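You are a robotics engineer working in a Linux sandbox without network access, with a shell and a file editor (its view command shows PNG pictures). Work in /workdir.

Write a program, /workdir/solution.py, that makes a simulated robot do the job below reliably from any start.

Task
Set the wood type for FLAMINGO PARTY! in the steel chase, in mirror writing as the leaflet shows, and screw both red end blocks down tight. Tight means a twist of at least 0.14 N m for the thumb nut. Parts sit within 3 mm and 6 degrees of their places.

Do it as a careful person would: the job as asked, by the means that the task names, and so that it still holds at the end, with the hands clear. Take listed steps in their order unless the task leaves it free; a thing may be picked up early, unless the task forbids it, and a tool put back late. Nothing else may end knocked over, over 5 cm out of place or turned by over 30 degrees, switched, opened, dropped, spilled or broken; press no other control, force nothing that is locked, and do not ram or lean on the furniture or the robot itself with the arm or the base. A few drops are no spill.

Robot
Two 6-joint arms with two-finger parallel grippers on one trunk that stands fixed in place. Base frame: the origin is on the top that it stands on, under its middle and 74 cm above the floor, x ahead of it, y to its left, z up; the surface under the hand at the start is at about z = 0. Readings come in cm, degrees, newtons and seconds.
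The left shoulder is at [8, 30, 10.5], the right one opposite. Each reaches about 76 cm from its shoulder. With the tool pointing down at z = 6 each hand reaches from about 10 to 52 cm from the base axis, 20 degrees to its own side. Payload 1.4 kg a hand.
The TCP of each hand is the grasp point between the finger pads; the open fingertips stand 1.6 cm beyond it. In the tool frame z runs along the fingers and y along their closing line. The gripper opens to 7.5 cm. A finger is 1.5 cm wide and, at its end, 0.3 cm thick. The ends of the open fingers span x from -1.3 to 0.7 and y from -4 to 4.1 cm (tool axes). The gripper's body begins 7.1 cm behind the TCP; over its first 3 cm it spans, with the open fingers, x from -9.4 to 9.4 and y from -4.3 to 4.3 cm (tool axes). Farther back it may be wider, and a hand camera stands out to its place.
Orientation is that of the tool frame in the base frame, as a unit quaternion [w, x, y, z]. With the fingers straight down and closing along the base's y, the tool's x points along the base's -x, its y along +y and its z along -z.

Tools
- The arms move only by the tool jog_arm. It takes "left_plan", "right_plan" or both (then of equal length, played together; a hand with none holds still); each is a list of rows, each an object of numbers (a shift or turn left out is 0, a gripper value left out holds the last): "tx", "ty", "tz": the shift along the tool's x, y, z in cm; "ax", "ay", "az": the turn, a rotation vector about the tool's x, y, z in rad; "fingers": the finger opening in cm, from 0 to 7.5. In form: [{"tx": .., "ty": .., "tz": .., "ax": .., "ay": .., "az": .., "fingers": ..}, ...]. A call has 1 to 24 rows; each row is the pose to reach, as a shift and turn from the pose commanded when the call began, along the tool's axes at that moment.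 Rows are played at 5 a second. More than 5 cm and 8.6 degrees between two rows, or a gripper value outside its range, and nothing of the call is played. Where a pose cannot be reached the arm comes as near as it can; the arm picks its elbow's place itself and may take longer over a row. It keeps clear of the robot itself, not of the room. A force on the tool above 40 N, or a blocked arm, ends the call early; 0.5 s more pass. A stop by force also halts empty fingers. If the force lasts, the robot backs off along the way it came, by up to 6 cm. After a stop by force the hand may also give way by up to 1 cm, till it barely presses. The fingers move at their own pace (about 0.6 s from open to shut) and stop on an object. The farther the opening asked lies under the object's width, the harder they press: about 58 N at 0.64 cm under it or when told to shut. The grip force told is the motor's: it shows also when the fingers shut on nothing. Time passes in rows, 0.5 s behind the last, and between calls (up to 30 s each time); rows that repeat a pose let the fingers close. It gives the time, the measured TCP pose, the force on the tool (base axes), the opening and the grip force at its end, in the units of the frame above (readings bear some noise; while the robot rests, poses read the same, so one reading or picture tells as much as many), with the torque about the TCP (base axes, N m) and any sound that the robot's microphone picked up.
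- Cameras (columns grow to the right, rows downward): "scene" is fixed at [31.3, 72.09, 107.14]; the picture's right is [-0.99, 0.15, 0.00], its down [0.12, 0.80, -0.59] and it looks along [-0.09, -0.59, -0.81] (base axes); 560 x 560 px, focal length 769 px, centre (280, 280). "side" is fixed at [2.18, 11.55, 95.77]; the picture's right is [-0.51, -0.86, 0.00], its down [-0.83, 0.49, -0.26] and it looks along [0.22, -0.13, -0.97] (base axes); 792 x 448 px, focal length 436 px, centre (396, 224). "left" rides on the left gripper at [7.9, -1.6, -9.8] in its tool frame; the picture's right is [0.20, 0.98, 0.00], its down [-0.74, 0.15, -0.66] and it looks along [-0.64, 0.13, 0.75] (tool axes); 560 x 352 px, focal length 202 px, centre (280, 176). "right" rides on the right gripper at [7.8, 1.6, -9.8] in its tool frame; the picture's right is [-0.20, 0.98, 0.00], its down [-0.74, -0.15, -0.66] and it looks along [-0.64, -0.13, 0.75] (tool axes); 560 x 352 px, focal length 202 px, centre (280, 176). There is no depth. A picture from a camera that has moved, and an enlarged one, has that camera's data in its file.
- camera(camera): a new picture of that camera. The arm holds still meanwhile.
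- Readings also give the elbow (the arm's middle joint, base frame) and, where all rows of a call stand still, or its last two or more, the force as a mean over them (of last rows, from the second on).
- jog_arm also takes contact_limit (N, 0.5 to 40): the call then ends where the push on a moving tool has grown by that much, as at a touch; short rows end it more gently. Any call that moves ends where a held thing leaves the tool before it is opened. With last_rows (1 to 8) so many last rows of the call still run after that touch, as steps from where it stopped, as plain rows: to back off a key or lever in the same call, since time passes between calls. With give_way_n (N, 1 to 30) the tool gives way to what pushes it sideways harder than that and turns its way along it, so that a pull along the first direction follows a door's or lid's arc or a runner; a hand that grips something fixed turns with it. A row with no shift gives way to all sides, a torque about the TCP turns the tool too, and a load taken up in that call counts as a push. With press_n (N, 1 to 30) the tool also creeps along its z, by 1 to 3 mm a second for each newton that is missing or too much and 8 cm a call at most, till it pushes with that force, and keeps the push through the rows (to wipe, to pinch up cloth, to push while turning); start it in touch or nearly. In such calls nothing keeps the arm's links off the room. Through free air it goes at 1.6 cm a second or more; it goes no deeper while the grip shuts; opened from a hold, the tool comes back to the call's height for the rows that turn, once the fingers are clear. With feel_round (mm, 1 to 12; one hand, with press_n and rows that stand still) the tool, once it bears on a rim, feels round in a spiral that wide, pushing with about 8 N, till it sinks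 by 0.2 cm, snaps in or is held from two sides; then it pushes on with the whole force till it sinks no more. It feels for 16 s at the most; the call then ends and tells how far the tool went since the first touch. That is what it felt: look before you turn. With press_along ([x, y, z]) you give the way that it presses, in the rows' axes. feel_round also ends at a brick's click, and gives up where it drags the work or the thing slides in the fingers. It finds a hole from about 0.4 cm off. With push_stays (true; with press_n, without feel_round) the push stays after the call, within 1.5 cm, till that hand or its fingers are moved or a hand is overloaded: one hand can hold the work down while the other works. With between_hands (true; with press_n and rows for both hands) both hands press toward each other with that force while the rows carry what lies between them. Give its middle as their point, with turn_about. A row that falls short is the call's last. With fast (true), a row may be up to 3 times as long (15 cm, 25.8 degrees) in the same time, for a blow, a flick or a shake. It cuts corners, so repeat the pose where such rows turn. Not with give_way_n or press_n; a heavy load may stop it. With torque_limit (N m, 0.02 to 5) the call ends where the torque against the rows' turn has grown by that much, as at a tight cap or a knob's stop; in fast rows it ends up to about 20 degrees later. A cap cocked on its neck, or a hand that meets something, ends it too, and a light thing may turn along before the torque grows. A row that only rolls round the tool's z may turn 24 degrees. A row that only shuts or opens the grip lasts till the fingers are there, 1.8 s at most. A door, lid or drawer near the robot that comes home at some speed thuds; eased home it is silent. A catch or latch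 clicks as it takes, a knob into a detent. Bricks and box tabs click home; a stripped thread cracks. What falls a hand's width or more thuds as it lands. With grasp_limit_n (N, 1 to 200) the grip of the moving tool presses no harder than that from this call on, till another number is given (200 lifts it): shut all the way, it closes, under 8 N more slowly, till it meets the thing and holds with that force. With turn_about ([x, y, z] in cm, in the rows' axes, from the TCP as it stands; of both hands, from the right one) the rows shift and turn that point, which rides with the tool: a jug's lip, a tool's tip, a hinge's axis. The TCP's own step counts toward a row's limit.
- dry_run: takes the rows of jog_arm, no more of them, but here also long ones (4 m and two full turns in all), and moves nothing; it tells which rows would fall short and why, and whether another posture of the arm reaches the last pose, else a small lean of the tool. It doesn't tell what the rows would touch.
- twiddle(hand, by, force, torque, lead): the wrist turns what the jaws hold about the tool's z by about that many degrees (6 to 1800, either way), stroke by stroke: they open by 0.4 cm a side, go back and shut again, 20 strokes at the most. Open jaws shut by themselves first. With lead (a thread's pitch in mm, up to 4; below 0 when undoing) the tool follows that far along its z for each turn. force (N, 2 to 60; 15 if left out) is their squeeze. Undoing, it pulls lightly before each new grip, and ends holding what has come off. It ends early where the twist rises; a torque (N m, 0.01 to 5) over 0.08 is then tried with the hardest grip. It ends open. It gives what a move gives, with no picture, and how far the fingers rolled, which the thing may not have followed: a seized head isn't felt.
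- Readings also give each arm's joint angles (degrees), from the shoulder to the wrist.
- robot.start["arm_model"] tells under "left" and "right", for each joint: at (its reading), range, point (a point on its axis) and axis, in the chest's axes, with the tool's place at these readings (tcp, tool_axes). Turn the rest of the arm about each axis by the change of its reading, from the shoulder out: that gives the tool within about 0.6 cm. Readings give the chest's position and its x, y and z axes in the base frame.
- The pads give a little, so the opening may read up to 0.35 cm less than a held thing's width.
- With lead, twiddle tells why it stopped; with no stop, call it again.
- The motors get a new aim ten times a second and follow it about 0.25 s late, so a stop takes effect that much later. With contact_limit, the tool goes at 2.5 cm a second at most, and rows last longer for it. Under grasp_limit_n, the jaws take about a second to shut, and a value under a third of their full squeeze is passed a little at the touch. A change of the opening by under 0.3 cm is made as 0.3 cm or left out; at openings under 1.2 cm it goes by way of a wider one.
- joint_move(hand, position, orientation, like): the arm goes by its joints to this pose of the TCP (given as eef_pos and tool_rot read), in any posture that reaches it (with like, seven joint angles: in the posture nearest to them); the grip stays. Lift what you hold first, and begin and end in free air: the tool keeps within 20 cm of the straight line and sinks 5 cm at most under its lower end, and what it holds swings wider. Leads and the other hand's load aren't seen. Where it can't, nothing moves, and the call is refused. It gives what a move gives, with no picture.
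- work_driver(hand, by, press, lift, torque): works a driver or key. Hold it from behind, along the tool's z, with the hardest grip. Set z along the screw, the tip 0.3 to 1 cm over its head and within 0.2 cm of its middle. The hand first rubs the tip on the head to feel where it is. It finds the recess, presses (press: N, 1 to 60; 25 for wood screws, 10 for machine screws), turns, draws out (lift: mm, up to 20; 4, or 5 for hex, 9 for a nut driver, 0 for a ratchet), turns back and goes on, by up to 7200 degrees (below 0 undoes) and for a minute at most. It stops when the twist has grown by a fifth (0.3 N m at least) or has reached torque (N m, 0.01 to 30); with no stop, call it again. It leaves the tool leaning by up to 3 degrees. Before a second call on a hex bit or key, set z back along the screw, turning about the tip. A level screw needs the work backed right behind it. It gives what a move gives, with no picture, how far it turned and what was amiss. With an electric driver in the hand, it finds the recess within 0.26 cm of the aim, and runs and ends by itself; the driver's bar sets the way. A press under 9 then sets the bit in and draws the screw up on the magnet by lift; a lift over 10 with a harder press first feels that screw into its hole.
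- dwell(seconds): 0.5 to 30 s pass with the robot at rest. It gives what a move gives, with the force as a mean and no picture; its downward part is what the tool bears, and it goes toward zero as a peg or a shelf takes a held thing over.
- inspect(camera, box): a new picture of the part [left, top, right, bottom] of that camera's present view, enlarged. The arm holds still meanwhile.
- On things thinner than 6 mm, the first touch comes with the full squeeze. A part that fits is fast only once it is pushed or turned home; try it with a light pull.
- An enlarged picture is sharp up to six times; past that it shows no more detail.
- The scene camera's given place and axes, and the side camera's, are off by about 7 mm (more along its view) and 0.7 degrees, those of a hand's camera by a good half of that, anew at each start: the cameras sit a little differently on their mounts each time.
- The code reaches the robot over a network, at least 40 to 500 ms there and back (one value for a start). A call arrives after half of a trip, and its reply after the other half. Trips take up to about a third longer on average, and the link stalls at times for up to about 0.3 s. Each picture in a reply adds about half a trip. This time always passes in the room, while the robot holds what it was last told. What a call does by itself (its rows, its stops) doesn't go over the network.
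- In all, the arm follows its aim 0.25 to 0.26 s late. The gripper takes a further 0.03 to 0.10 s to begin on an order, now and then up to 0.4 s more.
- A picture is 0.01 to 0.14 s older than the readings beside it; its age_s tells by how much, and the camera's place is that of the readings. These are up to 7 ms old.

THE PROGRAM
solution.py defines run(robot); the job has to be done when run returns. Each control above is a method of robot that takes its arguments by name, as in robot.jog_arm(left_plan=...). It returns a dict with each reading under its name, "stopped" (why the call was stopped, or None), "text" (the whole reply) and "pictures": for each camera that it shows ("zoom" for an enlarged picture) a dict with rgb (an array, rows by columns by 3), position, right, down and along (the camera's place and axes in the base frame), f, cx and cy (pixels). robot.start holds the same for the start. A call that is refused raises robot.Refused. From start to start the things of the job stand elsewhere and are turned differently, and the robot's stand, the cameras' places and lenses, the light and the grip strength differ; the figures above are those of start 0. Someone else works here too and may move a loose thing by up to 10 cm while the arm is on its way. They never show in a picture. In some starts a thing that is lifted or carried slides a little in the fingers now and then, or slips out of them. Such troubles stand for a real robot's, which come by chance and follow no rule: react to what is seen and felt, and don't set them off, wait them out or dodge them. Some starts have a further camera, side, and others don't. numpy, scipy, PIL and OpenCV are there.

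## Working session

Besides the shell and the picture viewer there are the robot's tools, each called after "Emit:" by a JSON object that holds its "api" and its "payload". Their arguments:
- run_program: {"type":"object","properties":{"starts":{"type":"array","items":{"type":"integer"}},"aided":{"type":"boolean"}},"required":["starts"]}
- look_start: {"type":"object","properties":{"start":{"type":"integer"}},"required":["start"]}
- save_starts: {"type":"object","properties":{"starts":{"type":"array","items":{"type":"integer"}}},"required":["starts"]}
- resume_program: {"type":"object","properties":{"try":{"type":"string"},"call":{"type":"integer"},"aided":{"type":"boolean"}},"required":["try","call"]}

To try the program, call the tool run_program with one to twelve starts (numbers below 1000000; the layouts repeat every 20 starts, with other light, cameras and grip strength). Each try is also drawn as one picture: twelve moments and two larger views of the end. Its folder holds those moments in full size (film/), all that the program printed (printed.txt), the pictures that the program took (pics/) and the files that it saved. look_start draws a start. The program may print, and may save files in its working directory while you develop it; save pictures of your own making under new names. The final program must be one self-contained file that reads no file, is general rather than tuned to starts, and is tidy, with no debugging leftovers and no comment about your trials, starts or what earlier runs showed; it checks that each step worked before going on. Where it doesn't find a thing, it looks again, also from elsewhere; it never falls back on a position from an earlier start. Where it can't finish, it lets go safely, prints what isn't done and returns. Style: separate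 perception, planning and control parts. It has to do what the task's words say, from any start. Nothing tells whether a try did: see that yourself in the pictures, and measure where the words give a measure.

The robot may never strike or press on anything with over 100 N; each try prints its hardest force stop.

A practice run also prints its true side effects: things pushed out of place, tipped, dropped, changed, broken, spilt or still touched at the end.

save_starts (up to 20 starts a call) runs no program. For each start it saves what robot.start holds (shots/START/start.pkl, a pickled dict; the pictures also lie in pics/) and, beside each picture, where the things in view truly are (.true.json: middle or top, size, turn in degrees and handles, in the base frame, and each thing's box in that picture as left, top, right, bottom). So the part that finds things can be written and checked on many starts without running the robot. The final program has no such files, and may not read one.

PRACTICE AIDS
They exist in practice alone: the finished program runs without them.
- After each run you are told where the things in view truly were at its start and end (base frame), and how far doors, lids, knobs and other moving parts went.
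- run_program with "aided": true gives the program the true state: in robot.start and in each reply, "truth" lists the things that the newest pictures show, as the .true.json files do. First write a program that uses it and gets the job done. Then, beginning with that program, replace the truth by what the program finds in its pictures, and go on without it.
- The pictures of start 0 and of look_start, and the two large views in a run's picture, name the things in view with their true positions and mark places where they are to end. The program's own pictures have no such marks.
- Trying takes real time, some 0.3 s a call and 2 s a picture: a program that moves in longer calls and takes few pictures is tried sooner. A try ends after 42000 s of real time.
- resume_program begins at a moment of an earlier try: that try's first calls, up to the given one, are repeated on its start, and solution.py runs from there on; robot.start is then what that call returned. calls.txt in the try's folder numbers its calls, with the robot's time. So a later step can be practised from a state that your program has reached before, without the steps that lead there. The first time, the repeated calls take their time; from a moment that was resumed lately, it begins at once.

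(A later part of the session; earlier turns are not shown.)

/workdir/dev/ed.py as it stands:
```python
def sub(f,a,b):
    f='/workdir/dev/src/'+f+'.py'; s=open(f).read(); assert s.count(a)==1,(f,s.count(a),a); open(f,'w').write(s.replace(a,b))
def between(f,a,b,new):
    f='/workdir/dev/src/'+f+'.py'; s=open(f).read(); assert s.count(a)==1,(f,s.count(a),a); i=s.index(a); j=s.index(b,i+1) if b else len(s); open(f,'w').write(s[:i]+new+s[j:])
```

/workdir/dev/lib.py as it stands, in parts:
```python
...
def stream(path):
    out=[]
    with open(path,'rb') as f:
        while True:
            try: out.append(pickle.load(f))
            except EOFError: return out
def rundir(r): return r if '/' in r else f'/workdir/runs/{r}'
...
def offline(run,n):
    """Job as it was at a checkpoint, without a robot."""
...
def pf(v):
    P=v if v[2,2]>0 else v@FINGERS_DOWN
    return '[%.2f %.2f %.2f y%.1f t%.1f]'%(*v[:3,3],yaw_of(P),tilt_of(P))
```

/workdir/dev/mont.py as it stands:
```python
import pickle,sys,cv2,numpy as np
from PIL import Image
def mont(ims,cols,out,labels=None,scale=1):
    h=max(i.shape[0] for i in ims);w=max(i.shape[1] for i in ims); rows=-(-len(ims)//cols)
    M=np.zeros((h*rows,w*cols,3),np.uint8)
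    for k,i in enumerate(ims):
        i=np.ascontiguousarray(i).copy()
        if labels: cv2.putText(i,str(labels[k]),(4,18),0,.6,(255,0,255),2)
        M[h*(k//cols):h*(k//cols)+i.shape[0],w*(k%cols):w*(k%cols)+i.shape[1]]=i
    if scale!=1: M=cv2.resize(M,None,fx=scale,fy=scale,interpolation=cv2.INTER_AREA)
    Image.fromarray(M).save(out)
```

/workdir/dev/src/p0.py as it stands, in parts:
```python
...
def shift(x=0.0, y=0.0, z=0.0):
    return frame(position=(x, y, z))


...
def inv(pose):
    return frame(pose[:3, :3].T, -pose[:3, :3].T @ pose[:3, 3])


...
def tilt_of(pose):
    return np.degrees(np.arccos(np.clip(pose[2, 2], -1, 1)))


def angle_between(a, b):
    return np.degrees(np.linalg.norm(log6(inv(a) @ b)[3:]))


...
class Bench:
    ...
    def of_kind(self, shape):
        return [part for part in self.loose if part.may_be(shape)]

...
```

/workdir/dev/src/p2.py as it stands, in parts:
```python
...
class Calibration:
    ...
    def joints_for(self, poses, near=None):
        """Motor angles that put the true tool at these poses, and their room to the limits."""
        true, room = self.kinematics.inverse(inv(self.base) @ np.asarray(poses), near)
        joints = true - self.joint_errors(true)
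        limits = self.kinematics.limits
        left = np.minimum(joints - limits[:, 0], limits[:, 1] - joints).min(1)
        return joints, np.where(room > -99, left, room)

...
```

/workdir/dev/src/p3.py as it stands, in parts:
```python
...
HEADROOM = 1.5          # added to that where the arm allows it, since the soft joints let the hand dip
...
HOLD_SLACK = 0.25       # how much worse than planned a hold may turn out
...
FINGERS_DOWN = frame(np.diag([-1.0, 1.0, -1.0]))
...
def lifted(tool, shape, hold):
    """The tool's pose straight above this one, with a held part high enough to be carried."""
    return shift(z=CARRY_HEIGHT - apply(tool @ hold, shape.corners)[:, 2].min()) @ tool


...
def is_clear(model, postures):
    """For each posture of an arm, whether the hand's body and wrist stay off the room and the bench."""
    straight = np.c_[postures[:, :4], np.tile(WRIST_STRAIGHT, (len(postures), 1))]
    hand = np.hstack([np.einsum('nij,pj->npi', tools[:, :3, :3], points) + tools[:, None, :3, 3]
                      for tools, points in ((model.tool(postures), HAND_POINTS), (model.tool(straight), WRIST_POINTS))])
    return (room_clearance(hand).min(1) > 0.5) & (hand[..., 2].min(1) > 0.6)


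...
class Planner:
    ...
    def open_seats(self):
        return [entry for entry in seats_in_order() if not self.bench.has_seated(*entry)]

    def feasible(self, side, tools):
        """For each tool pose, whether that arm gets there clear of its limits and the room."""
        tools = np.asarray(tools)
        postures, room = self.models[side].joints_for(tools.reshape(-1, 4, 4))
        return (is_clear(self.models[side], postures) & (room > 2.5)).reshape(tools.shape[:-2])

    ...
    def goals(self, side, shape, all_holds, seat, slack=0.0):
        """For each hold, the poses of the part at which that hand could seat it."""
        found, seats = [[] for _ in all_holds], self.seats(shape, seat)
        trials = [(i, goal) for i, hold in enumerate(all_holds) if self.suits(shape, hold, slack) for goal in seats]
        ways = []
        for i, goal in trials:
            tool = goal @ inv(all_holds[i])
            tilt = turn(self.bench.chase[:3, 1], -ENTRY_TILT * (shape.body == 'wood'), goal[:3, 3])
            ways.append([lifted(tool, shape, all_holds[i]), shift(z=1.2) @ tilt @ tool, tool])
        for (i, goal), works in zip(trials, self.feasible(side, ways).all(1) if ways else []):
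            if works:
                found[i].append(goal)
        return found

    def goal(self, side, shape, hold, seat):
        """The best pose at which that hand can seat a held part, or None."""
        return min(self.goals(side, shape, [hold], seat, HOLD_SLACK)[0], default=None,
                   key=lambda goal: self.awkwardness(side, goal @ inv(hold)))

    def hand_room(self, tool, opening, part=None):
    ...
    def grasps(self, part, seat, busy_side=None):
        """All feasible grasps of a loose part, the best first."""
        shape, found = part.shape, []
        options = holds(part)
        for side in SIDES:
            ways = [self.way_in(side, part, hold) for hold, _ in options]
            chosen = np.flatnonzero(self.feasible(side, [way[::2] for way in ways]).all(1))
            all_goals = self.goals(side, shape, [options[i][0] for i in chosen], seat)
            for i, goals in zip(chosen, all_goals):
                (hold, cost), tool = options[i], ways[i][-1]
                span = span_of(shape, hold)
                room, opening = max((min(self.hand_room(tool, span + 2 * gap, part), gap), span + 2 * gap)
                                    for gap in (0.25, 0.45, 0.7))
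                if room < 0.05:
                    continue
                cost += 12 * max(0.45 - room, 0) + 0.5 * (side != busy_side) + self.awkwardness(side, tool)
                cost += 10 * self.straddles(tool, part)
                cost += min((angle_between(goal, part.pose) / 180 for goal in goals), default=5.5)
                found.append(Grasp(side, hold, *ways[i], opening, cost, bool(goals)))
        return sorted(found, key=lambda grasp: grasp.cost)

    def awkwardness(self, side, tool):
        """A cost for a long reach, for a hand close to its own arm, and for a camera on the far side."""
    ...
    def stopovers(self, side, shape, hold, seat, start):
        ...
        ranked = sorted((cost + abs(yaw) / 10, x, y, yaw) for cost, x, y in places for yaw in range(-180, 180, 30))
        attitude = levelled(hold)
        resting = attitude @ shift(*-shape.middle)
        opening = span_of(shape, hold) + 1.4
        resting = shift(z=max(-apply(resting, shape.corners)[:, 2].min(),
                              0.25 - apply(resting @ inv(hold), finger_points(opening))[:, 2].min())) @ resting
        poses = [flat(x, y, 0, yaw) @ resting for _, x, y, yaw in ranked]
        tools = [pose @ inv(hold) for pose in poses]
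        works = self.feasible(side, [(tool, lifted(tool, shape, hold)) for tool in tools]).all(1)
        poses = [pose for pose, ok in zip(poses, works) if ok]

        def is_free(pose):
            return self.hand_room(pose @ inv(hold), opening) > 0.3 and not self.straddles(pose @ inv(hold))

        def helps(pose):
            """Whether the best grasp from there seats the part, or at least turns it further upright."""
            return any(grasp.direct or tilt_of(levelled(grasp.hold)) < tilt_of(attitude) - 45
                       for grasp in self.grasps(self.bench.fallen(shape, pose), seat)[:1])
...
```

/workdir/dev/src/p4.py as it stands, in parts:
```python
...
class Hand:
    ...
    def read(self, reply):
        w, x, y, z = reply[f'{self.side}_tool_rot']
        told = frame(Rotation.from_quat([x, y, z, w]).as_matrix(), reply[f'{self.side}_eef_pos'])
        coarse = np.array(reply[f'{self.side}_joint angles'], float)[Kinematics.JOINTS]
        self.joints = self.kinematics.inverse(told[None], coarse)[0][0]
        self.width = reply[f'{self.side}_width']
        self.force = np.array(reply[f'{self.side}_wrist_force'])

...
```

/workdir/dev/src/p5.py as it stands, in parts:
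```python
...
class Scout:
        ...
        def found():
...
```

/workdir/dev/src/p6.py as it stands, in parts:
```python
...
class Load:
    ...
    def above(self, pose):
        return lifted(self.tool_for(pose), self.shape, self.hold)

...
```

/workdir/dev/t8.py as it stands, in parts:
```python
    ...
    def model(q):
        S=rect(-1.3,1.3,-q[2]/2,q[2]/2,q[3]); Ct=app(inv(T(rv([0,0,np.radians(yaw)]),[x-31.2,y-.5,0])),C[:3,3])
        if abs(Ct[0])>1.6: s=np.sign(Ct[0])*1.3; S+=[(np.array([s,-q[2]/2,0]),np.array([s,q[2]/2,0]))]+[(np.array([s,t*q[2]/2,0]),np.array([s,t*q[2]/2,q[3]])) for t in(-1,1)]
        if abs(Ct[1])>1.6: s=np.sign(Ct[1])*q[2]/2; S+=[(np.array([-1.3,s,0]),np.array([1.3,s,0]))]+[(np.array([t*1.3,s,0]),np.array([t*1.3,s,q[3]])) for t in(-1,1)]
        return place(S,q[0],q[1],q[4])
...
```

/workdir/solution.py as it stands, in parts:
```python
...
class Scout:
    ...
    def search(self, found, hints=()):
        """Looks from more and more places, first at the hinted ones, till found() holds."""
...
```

```bash
cd /workdir/dev && cat harness.py | head -120; cat src/p2.py
```

```text
# ---------------------------------------------------------------- development harness
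import pickle as _pk, time as _tm, traceback as _tb, types as _ty
np.set_printoptions(precision=2,suppress=True,linewidth=250)
_out=None; _R=None
def _fmt(v):
    if isinstance(v,Part): return f'<{v.shape.name}{"" if v.certain else "?"} q{v.quality:.2f} {_fmt(v.pose)}>'
    if isinstance(v,Shape): return v.name
    if isinstance(v,Grasp): return f'G({v.side} c{v.cost:.1f} d{v.direct:d} o{v.opening:.1f} {_fmt(v.tool)})'
    if isinstance(v,Hand): return v.side
    if isinstance(v,View): return f'V{int(v.located)}'
    if isinstance(v,np.ndarray) and v.shape==(4,4):
        P=v if v[2,2]>0 else v@FINGERS_DOWN
        return '[%.2f %.2f %.2f y%.1f t%.1f]'%(*v[:3,3],yaw_of(P),tilt_of(P))
    if isinstance(v,(tuple,list)): return '('+' '.join(_fmt(x) for x in v[:6])+')'
    if isinstance(v,float): return f'{v:.2f}'
    if callable(v) or isinstance(v,(Bench,Job,Eyes,Planner,Scout)): return ''
    return str(v)
def LOG(*a):
    if _out: print(f'#{_R.n} t{_R.t:.0f}',*[_fmt(x) for x in a],file=_out,flush=True)
class _Logged:
    def __init__(s,robot):
        s._r=robot; s.start=robot.start; s.Refused=robot.Refused; s.n=0; s.t=0; s.truth=None
        s.f=open('calls.pkl','wb'); _pk.dump(dict(robot.start),s.f)
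    def __getattr__(s,name):
        def f(**kw):
            try: r=getattr(s._r,name)(**kw)
            except s.Refused as e:
                _pk.dump((name,kw,str(e)),s.f); s.f.flush(); LOG('REFUSED',name,str(e)[:200]); raise
            s.n+=1; s.t=r.get('t',s.t); s.truth=r.get('truth',s.truth); d=dict(r)
            d['pictures']={k:{**p,'rgb':cv2.imencode('.png',np.ascontiguousarray(p['rgb']),[cv2.IMWRITE_PNG_COMPRESSION,1])[1]} for k,p in r.get('pictures',{}).items()}
            _pk.dump((name,kw,d),s.f); s.f.flush()
            if s.f.tell()>30e6: s.f.close(); s.f=open(f'calls_{s.n:05d}.pkl','wb')
            if r.get('stopped') or any('of reach' in k or 'short' in k or 'something' in k for k in r) or name=='twiddle' or 'feel_round' in kw or 'torque_limit' in kw or 'sound' in r['text']: LOG('  !',name,r.get('stopped'),{k:v for k,v in r.items() if not k.startswith(('left_','right_','chest','text','pictures','truth','stopped')) and k!='t' and 'allow' not in k},*([r['left_torque'],r['right_torque']] if 'torque_limit' in kw else []))
            return r
        return f
def _trace(owner,name,args=True,post=None):
    fn=owner[name] if isinstance(owner,dict) else getattr(owner,name,None)
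    if fn is None: return
    def w(*a,**k):
        try: r=fn(*a,**k)
        except (Interrupted,GiveUp) as e:
            if not getattr(e,'told',0): e.told=1; LOG(name,'RAISED',repr(e))
            raise
        if post: post(r,*a,**k)
        else: LOG(name,*(a if args else ()),'->',r)
        return r
    if isinstance(owner,dict): owner[name]=w
    else: setattr(owner,name,w)
def _moved(r,h,*legs,**k):
    g=legs[-1][0]; LOG('   glide',h,g,'err',h.pose[:3,3]-g[:3,3],np.degrees(log6(h.pose@inv(g))[3:]).round(1),'F',h.force,'w',h.width)
def _cases():
    f=open('cases.pkl','wb'); G=globals(); of=View.__init__
    def tagged(v,*a):
        of(v,*a); v.n=_R.n
    View.__init__=tagged
    def pack(x):
        if isinstance(x,Shape): return ('shape',x.name)
        if isinstance(x,Part): return ('part',x.shape.name,x.pose,x.quality,x.certain)
        if isinstance(x,Bench): return ('bench',x.chase,[pack(p) for p in x.loose],[(s.name,p) for s,p in x.seated])
        return x
    def hook(n):
        fn=G[n]
        def w(v,*a,**k):
            A=[pack(x) for x in a]; r=fn(v,*a,**k); _pk.dump((n,v.n,v.pose,v.gain,A,pack(r)),f); f.flush(); return r
        G[n]=w
    for n in ('recognise','identify','fit_held','fit_seated','find_fingertip','fit_chase'): hook(n)
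    rc=G['reconstruct']
    def w(views,b,p):
        A=[[(v.n,v.pose,v.gain) for v in views],pack(b),pack(p)]; r=rc(views,b,p); _pk.dump(('reconstruct',views[0].n,views[0].pose,views[0].gain,A,pack(r)),f); f.flush(); return r
    G['reconstruct']=w
def _install():
    G=globals(); _cases()
    for n in ('recognise','reconstruct','identify','fit_held','fit_seated'): _trace(G,n,False)
    _trace(G,'find_chase',False); _trace(G,'fit_chase',False); _trace(G,'find_fingertip',False)
    _trace(Hand,'glide',post=_moved); _trace(Hand,'travel',post=lambda r,h,g,**k:_moved(r,h,(g,1)))
    _trace(Hand,'push',post=lambda r,h,*l:_moved(r,h,*l))
    _trace(Hand,'twist',post=lambda r,h,d,t:LOG('   twist',h,d,r,h.width,h.pose))
    _trace(Hand,'grip',post=lambda r,h,o,*n:LOG('   grip',h,o,'w',h.width,h.pose))
    _trace(Eyes,'take_in',post=lambda r,e,c,p:LOG('  look',c,r,*([e.hands[c].pose] if c in e.hands else [])))
    _trace(Eyes,'check_fingertips',post=lambda r,e,h,s:LOG('fingertips',list(s),h.model.state[20:23],np.degrees(h.model.state[23:])))
    for n in ('choose_grasp','fetch','put_aside','bring_to_seat','slide_in','thread_on','onto_stud','look_at_seat','recover','withdraw')+TRACE: _trace(Job,n)
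    for n in ('look_at','find','proofread'): _trace(Scout,n)
    _trace(Bench,'unbook'); _trace(Bench,'book',post=lambda r,b,s,p:LOG('install',s,p))
    for n in ('fetch','bring_to_seat'): _checkpointed(n)
TRACE=()
_SH={s.name:s for v in SHAPES_BY_COLOUR.values() for s in v}
def _plain(o): return {k:v for k,v in o.__dict__.items() if isinstance(v,(np.ndarray,np.generic,float,int,bool,str,type(None)))}
def _checkpointed(name):
    fn=getattr(Job,name)
    def w(j,*a):
        b=j.bench; l=j.load
        d=dict(hands={s:(_plain(h),_plain(h.model)) for s,h in j.arms.hands.items()},job=_plain(j),scout=_plain(j.scout),arms=_plain(j.arms),gains=j.eyes.gains,chase=b.chase,
          loose=[(p.shape.name,_plain(p)) for p in b.loose],seated=[(s.name,p) for s,p in b.seated],load=l and (l.hand.side,l.shape.name,l.hold),args=[x.name if isinstance(x,Shape) else x for x in a],name=name)
        with open('ckpt.pkl','ab') as f: _pk.dump((_R.n,d),f)
        LOG('CKPT',name,*a[:1]); return fn(j,*a)
    setattr(Job,name,w)
def resumed(robot,run,n):
    import os
    folder=f'/workdir/runs/{run}/'
    with open(folder+'calls.pkl','rb') as f: robot.start=_pk.load(f)
    robot.f.seek(0); robot.f.truncate(); _pk.dump(robot.start,robot.f)
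    with open(folder+'ckpt.pkl','rb') as f:
        while True:
            k,d=_pk.load(f)
            if k==n: break
    j=Job(robot); b=j.bench
    for s,(h,m) in d['hands'].items(): j.arms.hands[s].__dict__.update(h); j.arms.hands[s].model.__dict__.update(m)
    j.__dict__.update(d['job']); j.scout.__dict__.update(d.get('scout',{'chase_lost':False})); j.arms.__dict__.update(d['arms']); j.eyes.gains=d['gains']; b.chase=d['chase']
    b.loose=[Part(_SH[n],**{k:v for k,v in p.items()}) for n,p in d['loose']]; b.seated=[(_SH[n],p) for n,p in d['seated']]
    l=d['load']; j.load=l and Load(j.arms.hands[l[0]],_SH[l[1]],l[2],span_of(_SH[l[1]],squared(l[2],_SH[l[1]])))
    return j,d['args'][-1]
_run0=run
def main(robot): return _run0(robot)
def run(robot):
    global _out,_R
    _out=open('trace.txt','w'); _R=_Logged(robot); _install(); t=_tm.process_time()
    try: main(_R)
    except Exception: s=_tb.format_exc(); LOG(s); print(s.strip().split('\n')[-1][:200])
# ======================================================================================
# Arm models: kinematics, and what the cameras teach about the true arms
# ======================================================================================

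SIDES = ('left', 'right')
FINGER_REACH = 1.6                      # fingertips beyond the TCP
FINGERTIP_CORNER = (0.62, 0.12, 1.55)   # what the hand's camera sees: x, y beyond the pad, z


class Kinematics:
    """One arm as its motors see it, in the base frame. Works on many postures at once."""
    JOINTS = [0, 1, 3, 4, 5, 6]

    def __init__(self, start, side):
        model = start['arm_model'][side]
        chest = np.array(start['chest position'], float)
        self.home, self.limits, points, axes = (np.array(model[key], float)[self.JOINTS]
                                                for key in ('at', 'range', 'point', 'axis'))
        self.points, self.axes = points + chest, unit(axes)
        left, _, right = np.linalg.svd(np.array(model['tool_axes'], float).T)
        self.home_tool = frame(left @ right, model['tcp'] + chest)
        self.generators = np.zeros((6, 4, 4))
        for generator, point, axis in zip(self.generators, self.points, self.axes):
            generator[:3] = np.c_[skew(axis), np.cross(point, axis)]

    def forward(self, joints):
        """Tool poses, and the joints' twists as columns."""
        angles = np.radians(joints - self.home)[..., None, None]
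        pose = np.broadcast_to(np.eye(4), angles.shape[:-3] + (4, 4))
        twists = []
        for i, generator in enumerate(self.generators):
            axis = pose[..., :3, :3] @ self.axes[i]
            point = pose[..., :3, :3] @ self.points[i] + pose[..., :3, 3]
            twists.append(np.concatenate([np.cross(point, axis), axis], -1))
            angle = angles[..., i, :, :]
            pose = pose @ (np.eye(4) + np.sin(angle) * generator
                           + (1 - np.cos(angle)) * generator @ generator)
        return pose @ self.home_tool, np.stack(twists, -1)

    def tool(self, joints):
        return self.forward(joints)[0]

    def inverse(self, goals, near=None):
        """Joints for each pose, and how far they stay from their limits (negative: no way)."""
        goals = np.asarray(goals)
        joints = np.zeros((len(goals), 6)) + (self.home if near is None else near)
        if near is None:
            wrists = goals[:, :3, 3] + goals[:, :3, :3] @ apply(inv(self.home_tool), self.points[5])
            bearing = np.degrees(np.arctan2(*(wrists - self.points[0]).T[1::-1]))
            heading = np.degrees(np.arctan2(-goals[:, 0, 1], goals[:, 1, 1]))
            joints[:, 0] = self.axes[0, 2] * bearing
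            joints[:, 5] = self.axes[5, 2] * wrap(heading - bearing)
        lever = 15.0
        for _ in range(25):
            poses, twists = self.forward(joints)
            spin = Rotation.from_matrix(goals[:, :3, :3] @ poses[:, :3, :3].swapaxes(1, 2))
            error = np.c_[goals[:, :3, 3] - poses[:, :3, 3], lever * spin.as_rotvec()]
            if np.abs(error).max() < 1e-3:
                break
            linear = twists[:, :3] + np.cross(twists[:, 3:], poses[:, :3, 3:], axis=1)
            jacobian = np.concatenate([linear, lever * twists[:, 3:]], 1)
            normal = jacobian.swapaxes(1, 2) @ jacobian + 0.2 * np.eye(6)
            step = np.degrees(np.linalg.solve(normal, jacobian.swapaxes(1, 2) @ error[..., None]))
            joints += step[..., 0] / np.maximum(1, np.abs(step).max(1) / 25)
        room = np.minimum(joints - self.limits[:, 0], self.limits[:, 1] - joints).min(1)
        return joints, np.where(np.abs(error).max(1) < 0.02, room, -99.0)


class Calibration:
    """A Kalman filter for where one arm's fingers and camera truly are in the world.

    Its state holds a step of the base's pose, steady offsets and passing play of the joints,
    the sag of shoulder and elbow, and a step of the camera on its mount.
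    """
    BASE, OFFSET, PLAY, SAG, MOUNT = (slice(*ends) for ends in
                                      ((0, 6), (6, 12), (12, 18), (18, 20), (20, 26)))
    PLAY_SIGMA = np.radians(0.13)

    def __init__(self, kinematics, told_camera, base):
        self.kinematics, self.rough_base = kinematics, base
        self.rough_mount = inv(kinematics.home_tool) @ told_camera
        self.state = np.zeros(26)
        self.covariance = np.diag(np.r_[spread((1.5, 1.5, 0.15), (0.1, 0.1, 1.5)),
                                        np.radians([1.8] * 6), [self.PLAY_SIGMA] * 6,
                                        np.radians([1.0] * 2), spread(0.4, 0.45)] ** 2)
        self.last_joints = kinematics.home

    @property
    def base(self):
        return self.rough_base @ exp6(self.state[self.BASE])

    @property
    def foot(self):
        """Where the arm stands."""
        return apply(self.base, self.kinematics.points[0])[:2]

    @property
    def mount(self):
        return self.rough_mount @ exp6(self.state[self.MOUNT])

    def loads(self, joints):
        """For each joint, its share of the two sags: how far out the hand hangs from it."""
        tool, twists = self.kinematics.forward(joints)
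        sinking = -(twists[..., 2, :] + np.cross(twists[..., 3:, :], tool[..., :3, 3:], axis=-2)[..., 2, :])
        return sinking[..., None] * np.eye(6)[:, 1:3] / 30

    def joint_errors(self, joints):
        return np.degrees(self.state[self.OFFSET] + self.state[self.PLAY]
                          + self.loads(joints) @ self.state[self.SAG])

    def tool(self, joints):
        return self.base @ self.kinematics.tool(joints + self.joint_errors(joints))

    def joints_for(self, poses, near=None):
        """Motor angles that put the true tool at these poses, and their room to the limits."""
        true, room = self.kinematics.inverse(inv(self.base) @ np.asarray(poses), near)
        joints = true - self.joint_errors(true)
        limits = self.kinematics.limits
        left = np.minimum(joints - limits[:, 0], limits[:, 1] - joints).min(1)
        return joints, np.where(room > -99, left, room)

    def camera(self, joints):
        """The camera's expected pose, and how a step of the state moves it."""
        tool, twists = self.kinematics.forward(joints + self.joint_errors(joints))
        to_camera = adjoint(inv(tool @ self.mount))
        by_joint = to_camera @ twists
        jacobian = np.c_[to_camera, by_joint, by_joint, by_joint @ self.loads(joints), np.eye(6)]
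        return self.base @ tool @ self.mount, jacobian

    def expect(self, joints):
        """Lets the play fade over the way since the last look; gives the camera's pose and doubt."""
        kept = np.ones(26)
        kept[self.PLAY] = np.exp(-np.abs(joints - self.last_joints) / 6 - 0.05)
        self.last_joints = joints
        self.state *= kept
        self.covariance = self.covariance * np.outer(kept, kept) + np.diag(1 - kept ** 2) * self.PLAY_SIGMA ** 2
        pose, jacobian = self.camera(joints)
        return pose, jacobian @ self.covariance @ jacobian.T

    def correct(self, miss, jacobian, noise, gate):
        doubt = np.linalg.inv(jacobian @ self.covariance @ jacobian.T + noise)
        if miss @ doubt @ miss > gate:
            return False
        gain = self.covariance @ jacobian.T @ doubt
        self.state += gain @ miss
        self.covariance -= gain @ jacobian @ self.covariance
        return True

    def saw_camera_at(self, joints, pose, information):
        expected, jacobian = self.camera(joints)
        noise = 4 * np.linalg.inv(information) + np.diag(spread(0.01, 0.03) ** 2)
        return self.correct(log6(inv(expected) @ pose), jacobian, noise, 150)

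    def saw_fingertip(self, corner, direction):
        """Takes in where the camera, at a focal length of one, has a point given in the tool frame."""
        own = Camera((1, 1), 1.0, (0, 0), self.mount)
        jacobian = np.zeros((2, 26))
        jacobian[:, self.MOUNT] = -own.pull(np.eye(4), np.array([corner] * 2), np.eye(2)) @ adjoint(own.pose)
        noise = np.eye(2) * (0.025 * own.scale(corner)) ** 2
        return self.correct(direction - own.project(corner), jacobian, noise, 30)
```

```bash
cd /workdir/dev && cat fake.py; cat lib.py | head -40; cat t88.py | head -40; grep -n "CKPT" ../runs/054_start321/trace.txt | tail -5; grep -n "TYPE_BODY\|STUD_TOP" src/p0.py | head
```

```text
# a kinematic stand-in to catch plain coding errors: replays start pictures, moves perfectly
from lib import *
class Fake:
    class Refused(Exception): pass
    def __init__(s,n):
        s.start=pickle.load(open(f'../shots/{n}/start.pkl','rb'))
st=Fake(0).start; mat=find_mat(st['pictures'].values()); R=Fake(0)
hands={sd:Hand(R,sd,inv(mat)) for sd in SIDES}; B=Bench(chase=flat(-5,.19)); P=Planner(B,{k:h.model for k,h in hands.items()})
for sd in SIDES:
    print(sd,P.feasible(sd,[P.parking(sd)]),P.parking(sd)[:3,3],[len(P.viewpoints(sd,np.array(p))) for p in Job.FIRST_SIGHTS[sd]],P.viewpoints(sd,np.array(Job.FIRST_SIGHTS[sd][0]))[0][:3,3])
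S=seats_in_order()
for i,pose in ((0,flat(-9.5,-22)),(4,flat(7,16,0,168)),(2,flat(4.5,22,0,180)),(16,flat(6,11)),(18,flat(14,-10))):
    t=time.time(); p=Part(S[i][0],pose); G=P.grasps(p,S[i][1]); g=G[0]
    print(S[i][0].name,len(G),g.side,g.cost,g.direct,inv(g.hold)[:3,3],tilt_of(g.tool@FINGERS_DOWN),time.time()-t)
    if not g.direct: t=time.time(); q=next(P.stopovers(g.side,p.shape,g.hold,S[i][1],p.centre)); print(q[:3,3],yaw_of(q),time.time()-t)
    print(np.abs(squared(g.hold,p.shape)-g.hold).max())
import glob,os,pickle,time,json,sys
_d=os.path.dirname(os.path.abspath(__file__))
for _f in sorted(glob.glob(_d+'/src/p*.py')): exec(compile(open(_f).read(),_f,'exec'))
from mont import mont
np.set_printoptions(precision=2,suppress=True,linewidth=200)
def overlay(v,parts,chase=None):
    im=np.clip(v.rgb,0,255).astype(np.uint8).copy()
    for p in parts:
        d=v.draw(p.shape,p.pose); e=(cv2.dilate(d,np.ones((2,2)))!=cv2.erode(d,np.ones((2,2)))); im[e]=(0,255,255)
    if chase is not None:
        for u in v.project(apply(chase,CHASE_POINTS)).clip(-9e3,9e3): cv2.circle(im,(int(u[0]+.5),int(u[1]+.5)),1,(255,0,255),-1)
    return im
def show(p): return f'{p.shape.name} q{p.quality:.2f} e{p.evidence:.1f} {p.pose[:3,3]} yaw {yaw_of(p.pose):.1f} tilt {tilt_of(p.pose):.1f}'
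SH={s.name:s for v in SHAPES_BY_COLOUR.values() for s in v}
def stream(path):
    out=[]
    with open(path,'rb') as f:
        while True:
            try: out.append(pickle.load(f))
            except EOFError: return out
def rundir(r): return r if '/' in r else f'/workdir/runs/{r}'
class Run:
    def __init__(s,r):
        L=sum(map(stream,sorted(glob.glob(rundir(r)+'/calls*.pkl'))),[]); s.start=L[0]; s.calls=[None]+[c for c in L[1:] if not isinstance(c[2],str)]; s.name=r
        try: s.cases=stream(rundir(r)+'/cases.pkl')
        except FileNotFoundError: s.cases=[]
    def pic(s,n):
        p=dict(list(s.calls[n][2]['pictures'].values())[0]); p['rgb']=cv2.imdecode(p['rgb'],1); return p
    def unpack(s,x):
        if isinstance(x,tuple) and x and isinstance(x[0],str):
            if x[0]=='shape': return SH[x[1]]
            if x[0]=='part': return Part(SH[x[1]],x[2],x[3],0,*x[4:])
            if x[0]=='bench': return Bench(x[1],[s.unpack(p) for p in x[2]],[(SH[n],p) for n,p in x[3]])
        return x
    def get(s,*names):
        for name,n,pose,gain,A,r in s.cases:
            if name in names and n: yield name,n,View(s.pic(n),pose,gain),[s.unpack(a) for a in A],s.unpack(r)

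def crop(v,parts,point,r=2.6,size=240):
    im=overlay(v,parts); z=size/2/r/v.scale(point); o=size/2-z*v.project(point)
import sys,os
if len(sys.argv)>1:
    import glob,pickle,time,json
    src=open('lib.py').read().replace("/src/p","/"+sys.argv[1]+"/p"); exec(src)
else:
    from lib import *
import multiprocessing as mp
def work(r):
    out=[]
    for k,d in stream(rundir(r)+'/ckpt.pkl'):
        if d['load']: continue
        j,seat=offline(r,k); shape=j.planner.open_seats()[0][0]
        for part in j.bench.of_kind(shape)[:1]:
            a=j.planner.grasps(part,seat,j.arms.busy_side)
            out.append(f'{r[-3:]} {k} {part.shape.name} {pf(part.pose)} '+(f'{a[0].side} {pf(a[0].tool)} d{a[0].direct}' if a else 'NONE'))
    for s in SIDES: out.append(f'{r[-3:]} park {s} {j.planner.feasible(s,[j.planner.parking(s)])}')
    return out
if __name__=='__main__':
    with mp.Pool(2) as P:
        for o in P.map(work,sorted(glob.glob('/workdir/runs/039_*')+glob.glob('/workdir/runs/030_*'))): print('\n'.join(o))
743:#581 t624 CKPT bring_to_seat [-2.70 8.31 0.42 y0.0 t0.0]
766:#598 t639 CKPT fetch thumb nut
791:#626 t682 CKPT bring_to_seat [2.70 8.31 1.32 y0.0 t0.0]
952:#757 t931 CKPT fetch thumb nut
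967:#769 t946 CKPT bring_to_seat [-2.70 8.31 1.32 y0.0 t0.0]
134:STUD_Y, STUD_TOP = 8.31, 2.28
136:TYPE_LENGTH, TYPE_BODY, TYPE_HEIGHT = 2.6, 2.0, 2.29
275:        Prism([rectangle(TYPE_LENGTH / 2, -width / 2, width / 2)], 0, TYPE_BODY),
276:        Prism(outlines, TYPE_BODY, TYPE_HEIGHT, is_mark=True)])
285:STUD = Shape('stud', 'brass', 'brass', [Prism([circle(0.33, 8)], 0, STUD_TOP - CHASE_FLOOR)])
```

```bash
cd /workdir/dev && sed -n 40,80p lib.py; cat > t89.py <<'E'
from lib import *
for r,k,k0 in (('054_start321',626,598),('054_start329',601,None),('054_start332',None,None),('054_start323',None,None)):
    for k,d in stream(rundir(r)+'/ckpt.pkl'):
        if not d['load'] or d['load'][1] not in ('thumb nut','I'): continue
        j,seat=offline(r,k); l=j.load; h=l.hand
        g=j.planner.goal(h.side,l.shape,l.hold,seat)
        if g is None: continue
        low=l.above(g)
        poses=[shift(z=e)@low for e in (0,.75,1.5)]
        J,room=h.model.joints_for(poses)
        print(r,k,l.shape.name,h.side,'reach',np.linalg.norm(low[:2,3]-h.model.foot).round(1),'tilt',tilt_of(low@FINGERS_DOWN).round(0),room,is_clear(h.model,J)); print(J)
print(h.kinematics.limits)
E
python t89.py
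```

```text
    im=overlay(v,parts); z=size/2/r/v.scale(point); o=size/2-z*v.project(point)
    return cv2.warpAffine(im,np.c_[z*np.eye(2),o],(size,size),flags=cv2.INTER_LINEAR)

class _Dummy:
    class Refused(Exception): pass
def offline(run,n):
    """Job as it was at a checkpoint, without a robot."""
    r=_Dummy(); folder=rundir(run)+'/'
    with open(folder+'calls.pkl','rb') as f: r.start=pickle.load(f)
    d=[d for k,d in stream(folder+'ckpt.pkl') if k<=n][-1]
    j=Job(r); b=j.bench
    for s,(h,m) in d['hands'].items(): j.arms.hands[s].__dict__.update(h); j.arms.hands[s].model.__dict__.update(m)
    j.__dict__.update(d['job']); j.arms.__dict__.update(d['arms']); b.chase=d['chase']
    b.loose=[Part(SH[n],**p) for n,p in d['loose']]; b.seated=[(SH[n],p) for n,p in d['seated']]
    l=d['load']; j.load=l and Load(j.arms.hands[l[0]],SH[l[1]],l[2],span_of(SH[l[1]],squared(l[2],SH[l[1]])))
    return j,d['args'][-1]
def pf(v):
    P=v if v[2,2]>0 else v@FINGERS_DOWN
    return '[%.2f %.2f %.2f y%.1f t%.1f]'%(*v[:3,3],yaw_of(P),tilt_of(P))
054_start321 170 I left reach 40.7 tilt 20.0 [36.45 34.82 33.18] [ True  True  True]
[[ 47.74  23.91  87.48  51.55  78.41 -46.08]
 [ 47.74  23.7   86.06  53.18  78.41 -46.08]
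 [ 47.74  23.53  84.59  54.82  78.41 -46.09]]
054_start321 626 thumb nut right reach 47.8 tilt 0.0 [ 3.22  0.74 -2.12] [ True  True  True]
[[ 60.98  54.22  38.5   84.78  91.   -81.91]
 [ 60.97  55.07  35.18  87.26  91.   -81.92]
 [ 60.96  56.29  31.1   90.12  91.   -81.93]]
054_start321 769 thumb nut left reach 30.4 tilt 0.0 [25.92 24.29 22.66] [ True  True  True]
[[44.92 18.51 97.58 62.08 92.09 -0.56]
 [44.92 18.18 96.28 63.71 92.09 -0.56]
 [44.91 17.89 94.93 65.34 92.09 -0.56]]
054_start329 149 I left reach 44.2 tilt 20.0 [32.98 31.33 29.65] [ True  True  True]
[[ 50.71  31.49  75.89  55.02  76.87 -34.07]
 [ 50.7   31.38  74.35  56.67  76.87 -34.08]
 [ 50.7   31.33  72.73  58.35  76.87 -34.08]]
054_start329 601 thumb nut right reach 44.0 tilt 0.0 [ 3.55  1.36 -1.03] [ True  True  True]
[[ 52.97  52.48  43.27  84.45  89.88 -25.86]
 [ 52.96  53.03  40.54  86.64  89.88 -25.87]
 [ 52.95  53.78  37.39  89.03  89.88 -25.88]]
054_start329 775 thumb nut right reach 40.9 tilt 0.0 [10.99  9.25  7.44] [ True  True  True]
[[56.7  43.11 59.95 77.01 89.81 -2.08]
 [56.69 43.17 58.14 78.75 89.81 -2.08]
 [56.69 43.3  56.21 80.56 89.81 -2.09]]
054_start332 159 I left reach 44.8 tilt 20.0 [28.56 26.89 25.2 ] [ True  True  True]
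[[ 48.87  33.31  73.73  59.44  74.13 -39.52]
 [ 48.86  33.24  72.14  61.11  74.13 -39.53]
 [ 48.86  33.22  70.47  62.8   74.13 -39.53]]
054_start332 586 thumb nut right reach 43.8 tilt 0.0 [ 4.06  1.77 -0.76] [ True  True  True]
[[ 52.39  53.28  41.18  83.94  90.65 -12.48]
 [ 52.38  53.93  38.24  86.23  90.65 -12.49]
 [ 52.37  54.84  34.8   88.76  90.65 -12.5 ]]
054_start332 729 thumb nut right reach 40.8 tilt 0.0 [12.04 10.28  8.48] [ True  True  True]
[[58.21 42.72 59.84 75.96 90.47 -6.89]
 [58.2  42.78 58.03 77.72 90.47 -6.9 ]
 [58.19 42.92 56.08 79.52 90.47 -6.91]]
054_start323 214 I left reach 41.1 tilt 10.0 [22.2  20.54 18.86] [ True  True  True]
[[ 48.83  32.33  74.87  65.8   84.39 -40.95]
 [ 48.83  32.24  73.31  67.46  84.39 -40.95]
 [ 48.83  32.2   71.66  69.14  84.39 -40.95]]
054_start323 622 thumb nut right reach 47.2 tilt 0.0 [ 3.26  0.63 -2.49] [ True  True  True]
[[51.44 55.18 36.63 84.74 91.52 71.39]
 [51.43 56.17 33.01 87.37 91.52 71.38]
 [51.43 57.66 28.41 90.49 91.52 71.38]]
054_start323 761 thumb nut right reach 44.5 tilt 0.0 [ 2.85  0.06 -3.43] [ True  True  True]
[[ 63.74  56.15  35.16  85.15  91.61 -16.14]
 [ 63.74  57.31  31.22  87.94  91.61 -16.14]
 [ 63.73  59.14  25.91  91.43  91.61 -16.15]]
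[[-148.  173.]
 [ -88.  118.]
 [   2.  175.]
 [ -88.   88.]
 [   2.  178.]
 [-118.  118.]]
```

```bash
cd /workdir/dev && rm -rf src_bak16 && cp -r src src_bak16 && python - <<'E'
from ed import *
sub('p3', '''        """For each hold, the poses of the part at which that hand could seat it."""''',
 '''        """For each hold, the poses of the part at which that hand could seat it, and a cost for a low way there."""''')
sub('p3', '''            ways.append([lifted(tool, shape, all_holds[i]), shift(z=1.2) @ tilt @ tool, tool])
        for (i, goal), works in zip(trials, self.feasible(side, ways).all(1) if ways else []):
            if works:
                found[i].append(goal)
        return found
''', '''            above = lifted(tool, shape, all_holds[i])
            ways.append([shift(z=HEADROOM) @ above, above, shift(z=1.2) @ tilt @ tool, tool])
        for (i, goal), (has_headroom, *works) in zip(trials, self.feasible(side, ways) if ways else []):
            if all(works):
                found[i].append((goal, 0 if has_headroom else 3.5))
        return found
''')
sub('p3', '''        return min(self.goals(side, shape, [hold], seat, HOLD_SLACK)[0], default=None,
                   key=lambda goal: self.awkwardness(side, goal @ inv(hold)))
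''', '''        options = [(cost + self.awkwardness(side, goal @ inv(hold)), goal)
                   for goal, cost in self.goals(side, shape, [hold], seat, HOLD_SLACK)[0]]
        return min(options, key=lambda option: option[0])[1] if options else None
''')
sub('p3', '''                cost += min((angle_between(goal, part.pose) / 180 for goal in goals), default=5.5)
''', '''                cost += min((extra + angle_between(goal, part.pose) / 180 for goal, extra in goals), default=5.5)
''')
sub('p3', '''        works = self.feasible(side, [(tool, lifted(tool, shape, hold)) for tool in tools]).all(1)
''', '''        works = self.feasible(side, [(tool, shift(z=HEADROOM) @ lifted(tool, shape, hold)) for tool in tools]).all(1)
''')
E
cat > t90.py <<'E'
import sys,os
import glob,pickle,time,json
src=open('lib.py').read().replace("/src/p","/"+sys.argv[1]+"/p"); exec(src)
import multiprocessing as mp
def work(r):
    out=[]
    for k,d in stream(rundir(r)+'/ckpt.pkl'):
        if d['load']: continue
        j,seat=offline(r,k); shape=j.planner.open_seats()[0][0]
        G=sorted([(g.cost,i,g,p) for p in j.bench.of_kind(shape) for i,g in enumerate(j.planner.grasps(p,seat,j.arms.busy_side))],key=lambda o:o[0])
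        if not G: out.append(f'{r[-3:]} {k} {shape.name} NONE'); continue
        _,_,a,part=G[0]
        hr='-'
        if a.direct:
            g=j.planner.goal(a.side,part.shape,a.hold,seat); low=lifted(g@inv(a.hold),part.shape,a.hold)
            hr=j.planner.feasible(a.side,[shift(z=HEADROOM)@low])[0]
        out.append(f'{r[-3:]} {k} {part.shape.name} {pf(part.pose)} {a.side} {pf(a.tool)} d{a.direct} room {hr}')
    return out
if __name__=='__main__':
    with mp.Pool(2) as P:
        for o in P.map(work,sorted(glob.glob('/workdir/runs/054_*')+glob.glob('/workdir/runs/053_start33[1345679]')+glob.glob('/workdir/runs/053_start320'))): print('\n'.join(o))
E
nproc; (time python t90.py src_bak16 > /tmp/a.txt) 2>&1 | grep real & (time python t90.py src > /tmp/b.txt) 2>&1 | grep real; wait; wc -l /tmp/a.txt; diff /tmp/a.txt /tmp/b.txt; grep -c "room False" /tmp/a.txt /tmp/b.txt
```

```text
2
real	3m34.450s
real	3m36.489s
447 /tmp/a.txt
29c29
< 331 172 N [-2.47 -27.69 -0.01 y0.3 t0.1] right [-2.47 -27.70 2.79 y90.3 t0.1] dTrue room False
---
> 331 172 N [-2.47 -27.69 -0.01 y0.3 t0.1] right [-2.47 -27.95 2.82 y90.3 t10.1] dTrue room True
160c160
< 339 171 N [-2.49 -27.68 -0.01 y0.1 t0.0] right [-2.49 -27.69 2.79 y90.1 t0.0] dTrue room False
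---
> 339 171 N [-2.49 -27.68 -0.01 y0.1 t0.0] right [-2.49 -27.94 2.82 y90.1 t10.0] dTrue room True
175c175
< 339 660 thumb nut [11.95 -20.80 -0.00 y2.5 t0.0] right [11.95 -20.80 1.95 y-57.5 t0.0] dTrue room False
---
> 339 660 thumb nut [11.95 -20.80 -0.00 y2.5 t0.0] right [11.95 -20.80 1.95 y-57.5 t0.0] dTrue room True
195c195
< 321 598 thumb nut [10.41 -10.67 -0.00 y-5.4 t0.0] right [10.41 -10.67 1.95 y-25.4 t0.0] dTrue room False
---
> 321 598 thumb nut [10.41 -10.67 -0.00 y-5.4 t0.0] right [10.41 -10.67 1.95 y-25.4 t0.0] dTrue room True
243,244c243,244
< 323 598 thumb nut [2.99 -5.82 -0.00 y-2.5 t0.0] right [2.99 -5.82 1.95 y-2.5 t0.0] dTrue room False
< 323 749 thumb nut [11.98 -15.18 0.01 y153.5 t0.1] right [11.98 -15.18 1.96 y73.5 t0.1] dTrue room False
---
> 323 598 thumb nut [2.99 -5.82 -0.00 y-2.5 t0.0] right [2.99 -5.82 1.95 y-22.5 t0.0] dTrue room True
> 323 749 thumb nut [11.98 -15.18 0.01 y153.5 t0.1] right [11.98 -15.18 1.96 y73.5 t0.1] dTrue room True
342c342
< 328 298 A [-16.01 -31.15 -0.36 y0.3 t15.8] right [-16.77 -30.46 2.30 y86.8 t29.7] dTrue room False
---
> 328 298 A [-16.01 -31.15 -0.36 y0.3 t15.8] right [-15.64 -31.13 1.85 y0.1 t25.0] dFalse room -
373c373
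< 329 589 thumb nut [9.90 2.37 0.00 y1.3 t0.0] right [9.90 2.37 1.95 y141.3 t0.0] dTrue room False
---
> 329 589 thumb nut [9.90 2.37 0.00 y1.3 t0.0] right [9.90 2.37 1.95 y141.3 t0.0] dTrue room True
424c424
< 332 576 thumb nut [10.79 -20.50 -0.00 y1.7 t0.0] right [10.79 -20.50 1.95 y1.7 t0.0] dTrue room False
---
> 332 576 thumb nut [10.79 -20.50 -0.00 y1.7 t0.0] right [10.79 -20.50 1.95 y1.7 t0.0] dTrue room True
/tmp/a.txt:9
/tmp/b.txt:0
```

```bash
cd /workdir/dev && cat build.sh && ./build.sh final && cp ../solution.py final_v3.py && awk 'length>120{print FILENAME": "FNR}' ../solution.py; python -m pyflakes ../solution.py 2>&1 | head; python - <<'E'
import ast,re,collections
s=open('/workdir/solution.py').read(); t=ast.parse(s)
names=set()
for n in ast.walk(t):
    if isinstance(n,(ast.FunctionDef,ast.ClassDef)): names.add(n.name)
    if isinstance(n,ast.Name) and isinstance(n.ctx,ast.Store): names.add(n.id)
    if isinstance(n,ast.Attribute) and isinstance(n.ctx,ast.Store): names.add(n.attr)
    if isinstance(n,ast.alias): names.add(n.asname or n.name)
c=collections.Counter(re.findall(r'\w+',s))
print([n for n in names if c[n]==1])
print([l for l in s.split('\n') if re.search(r'open\(|pickle|truth|trial[^s]|\bstart \d|debug|TODO',l)])
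E
```

```text
#!/bin/bash
# build.sh [experiment.py] | build.sh final
cd /workdir/dev
if [ "$1" = final ]; then cat src/p*.py > ../solution.py; else cat src/p*.py harness.py $1 > ../solution.py; fi
python -m py_compile ../solution.py && wc -l ../solution.py
2605 ../solution.py
python3.13: No module named pyflakes
[]
['        """The pose of a part that rests at a point, and how far the truth may differ from it."""']
```

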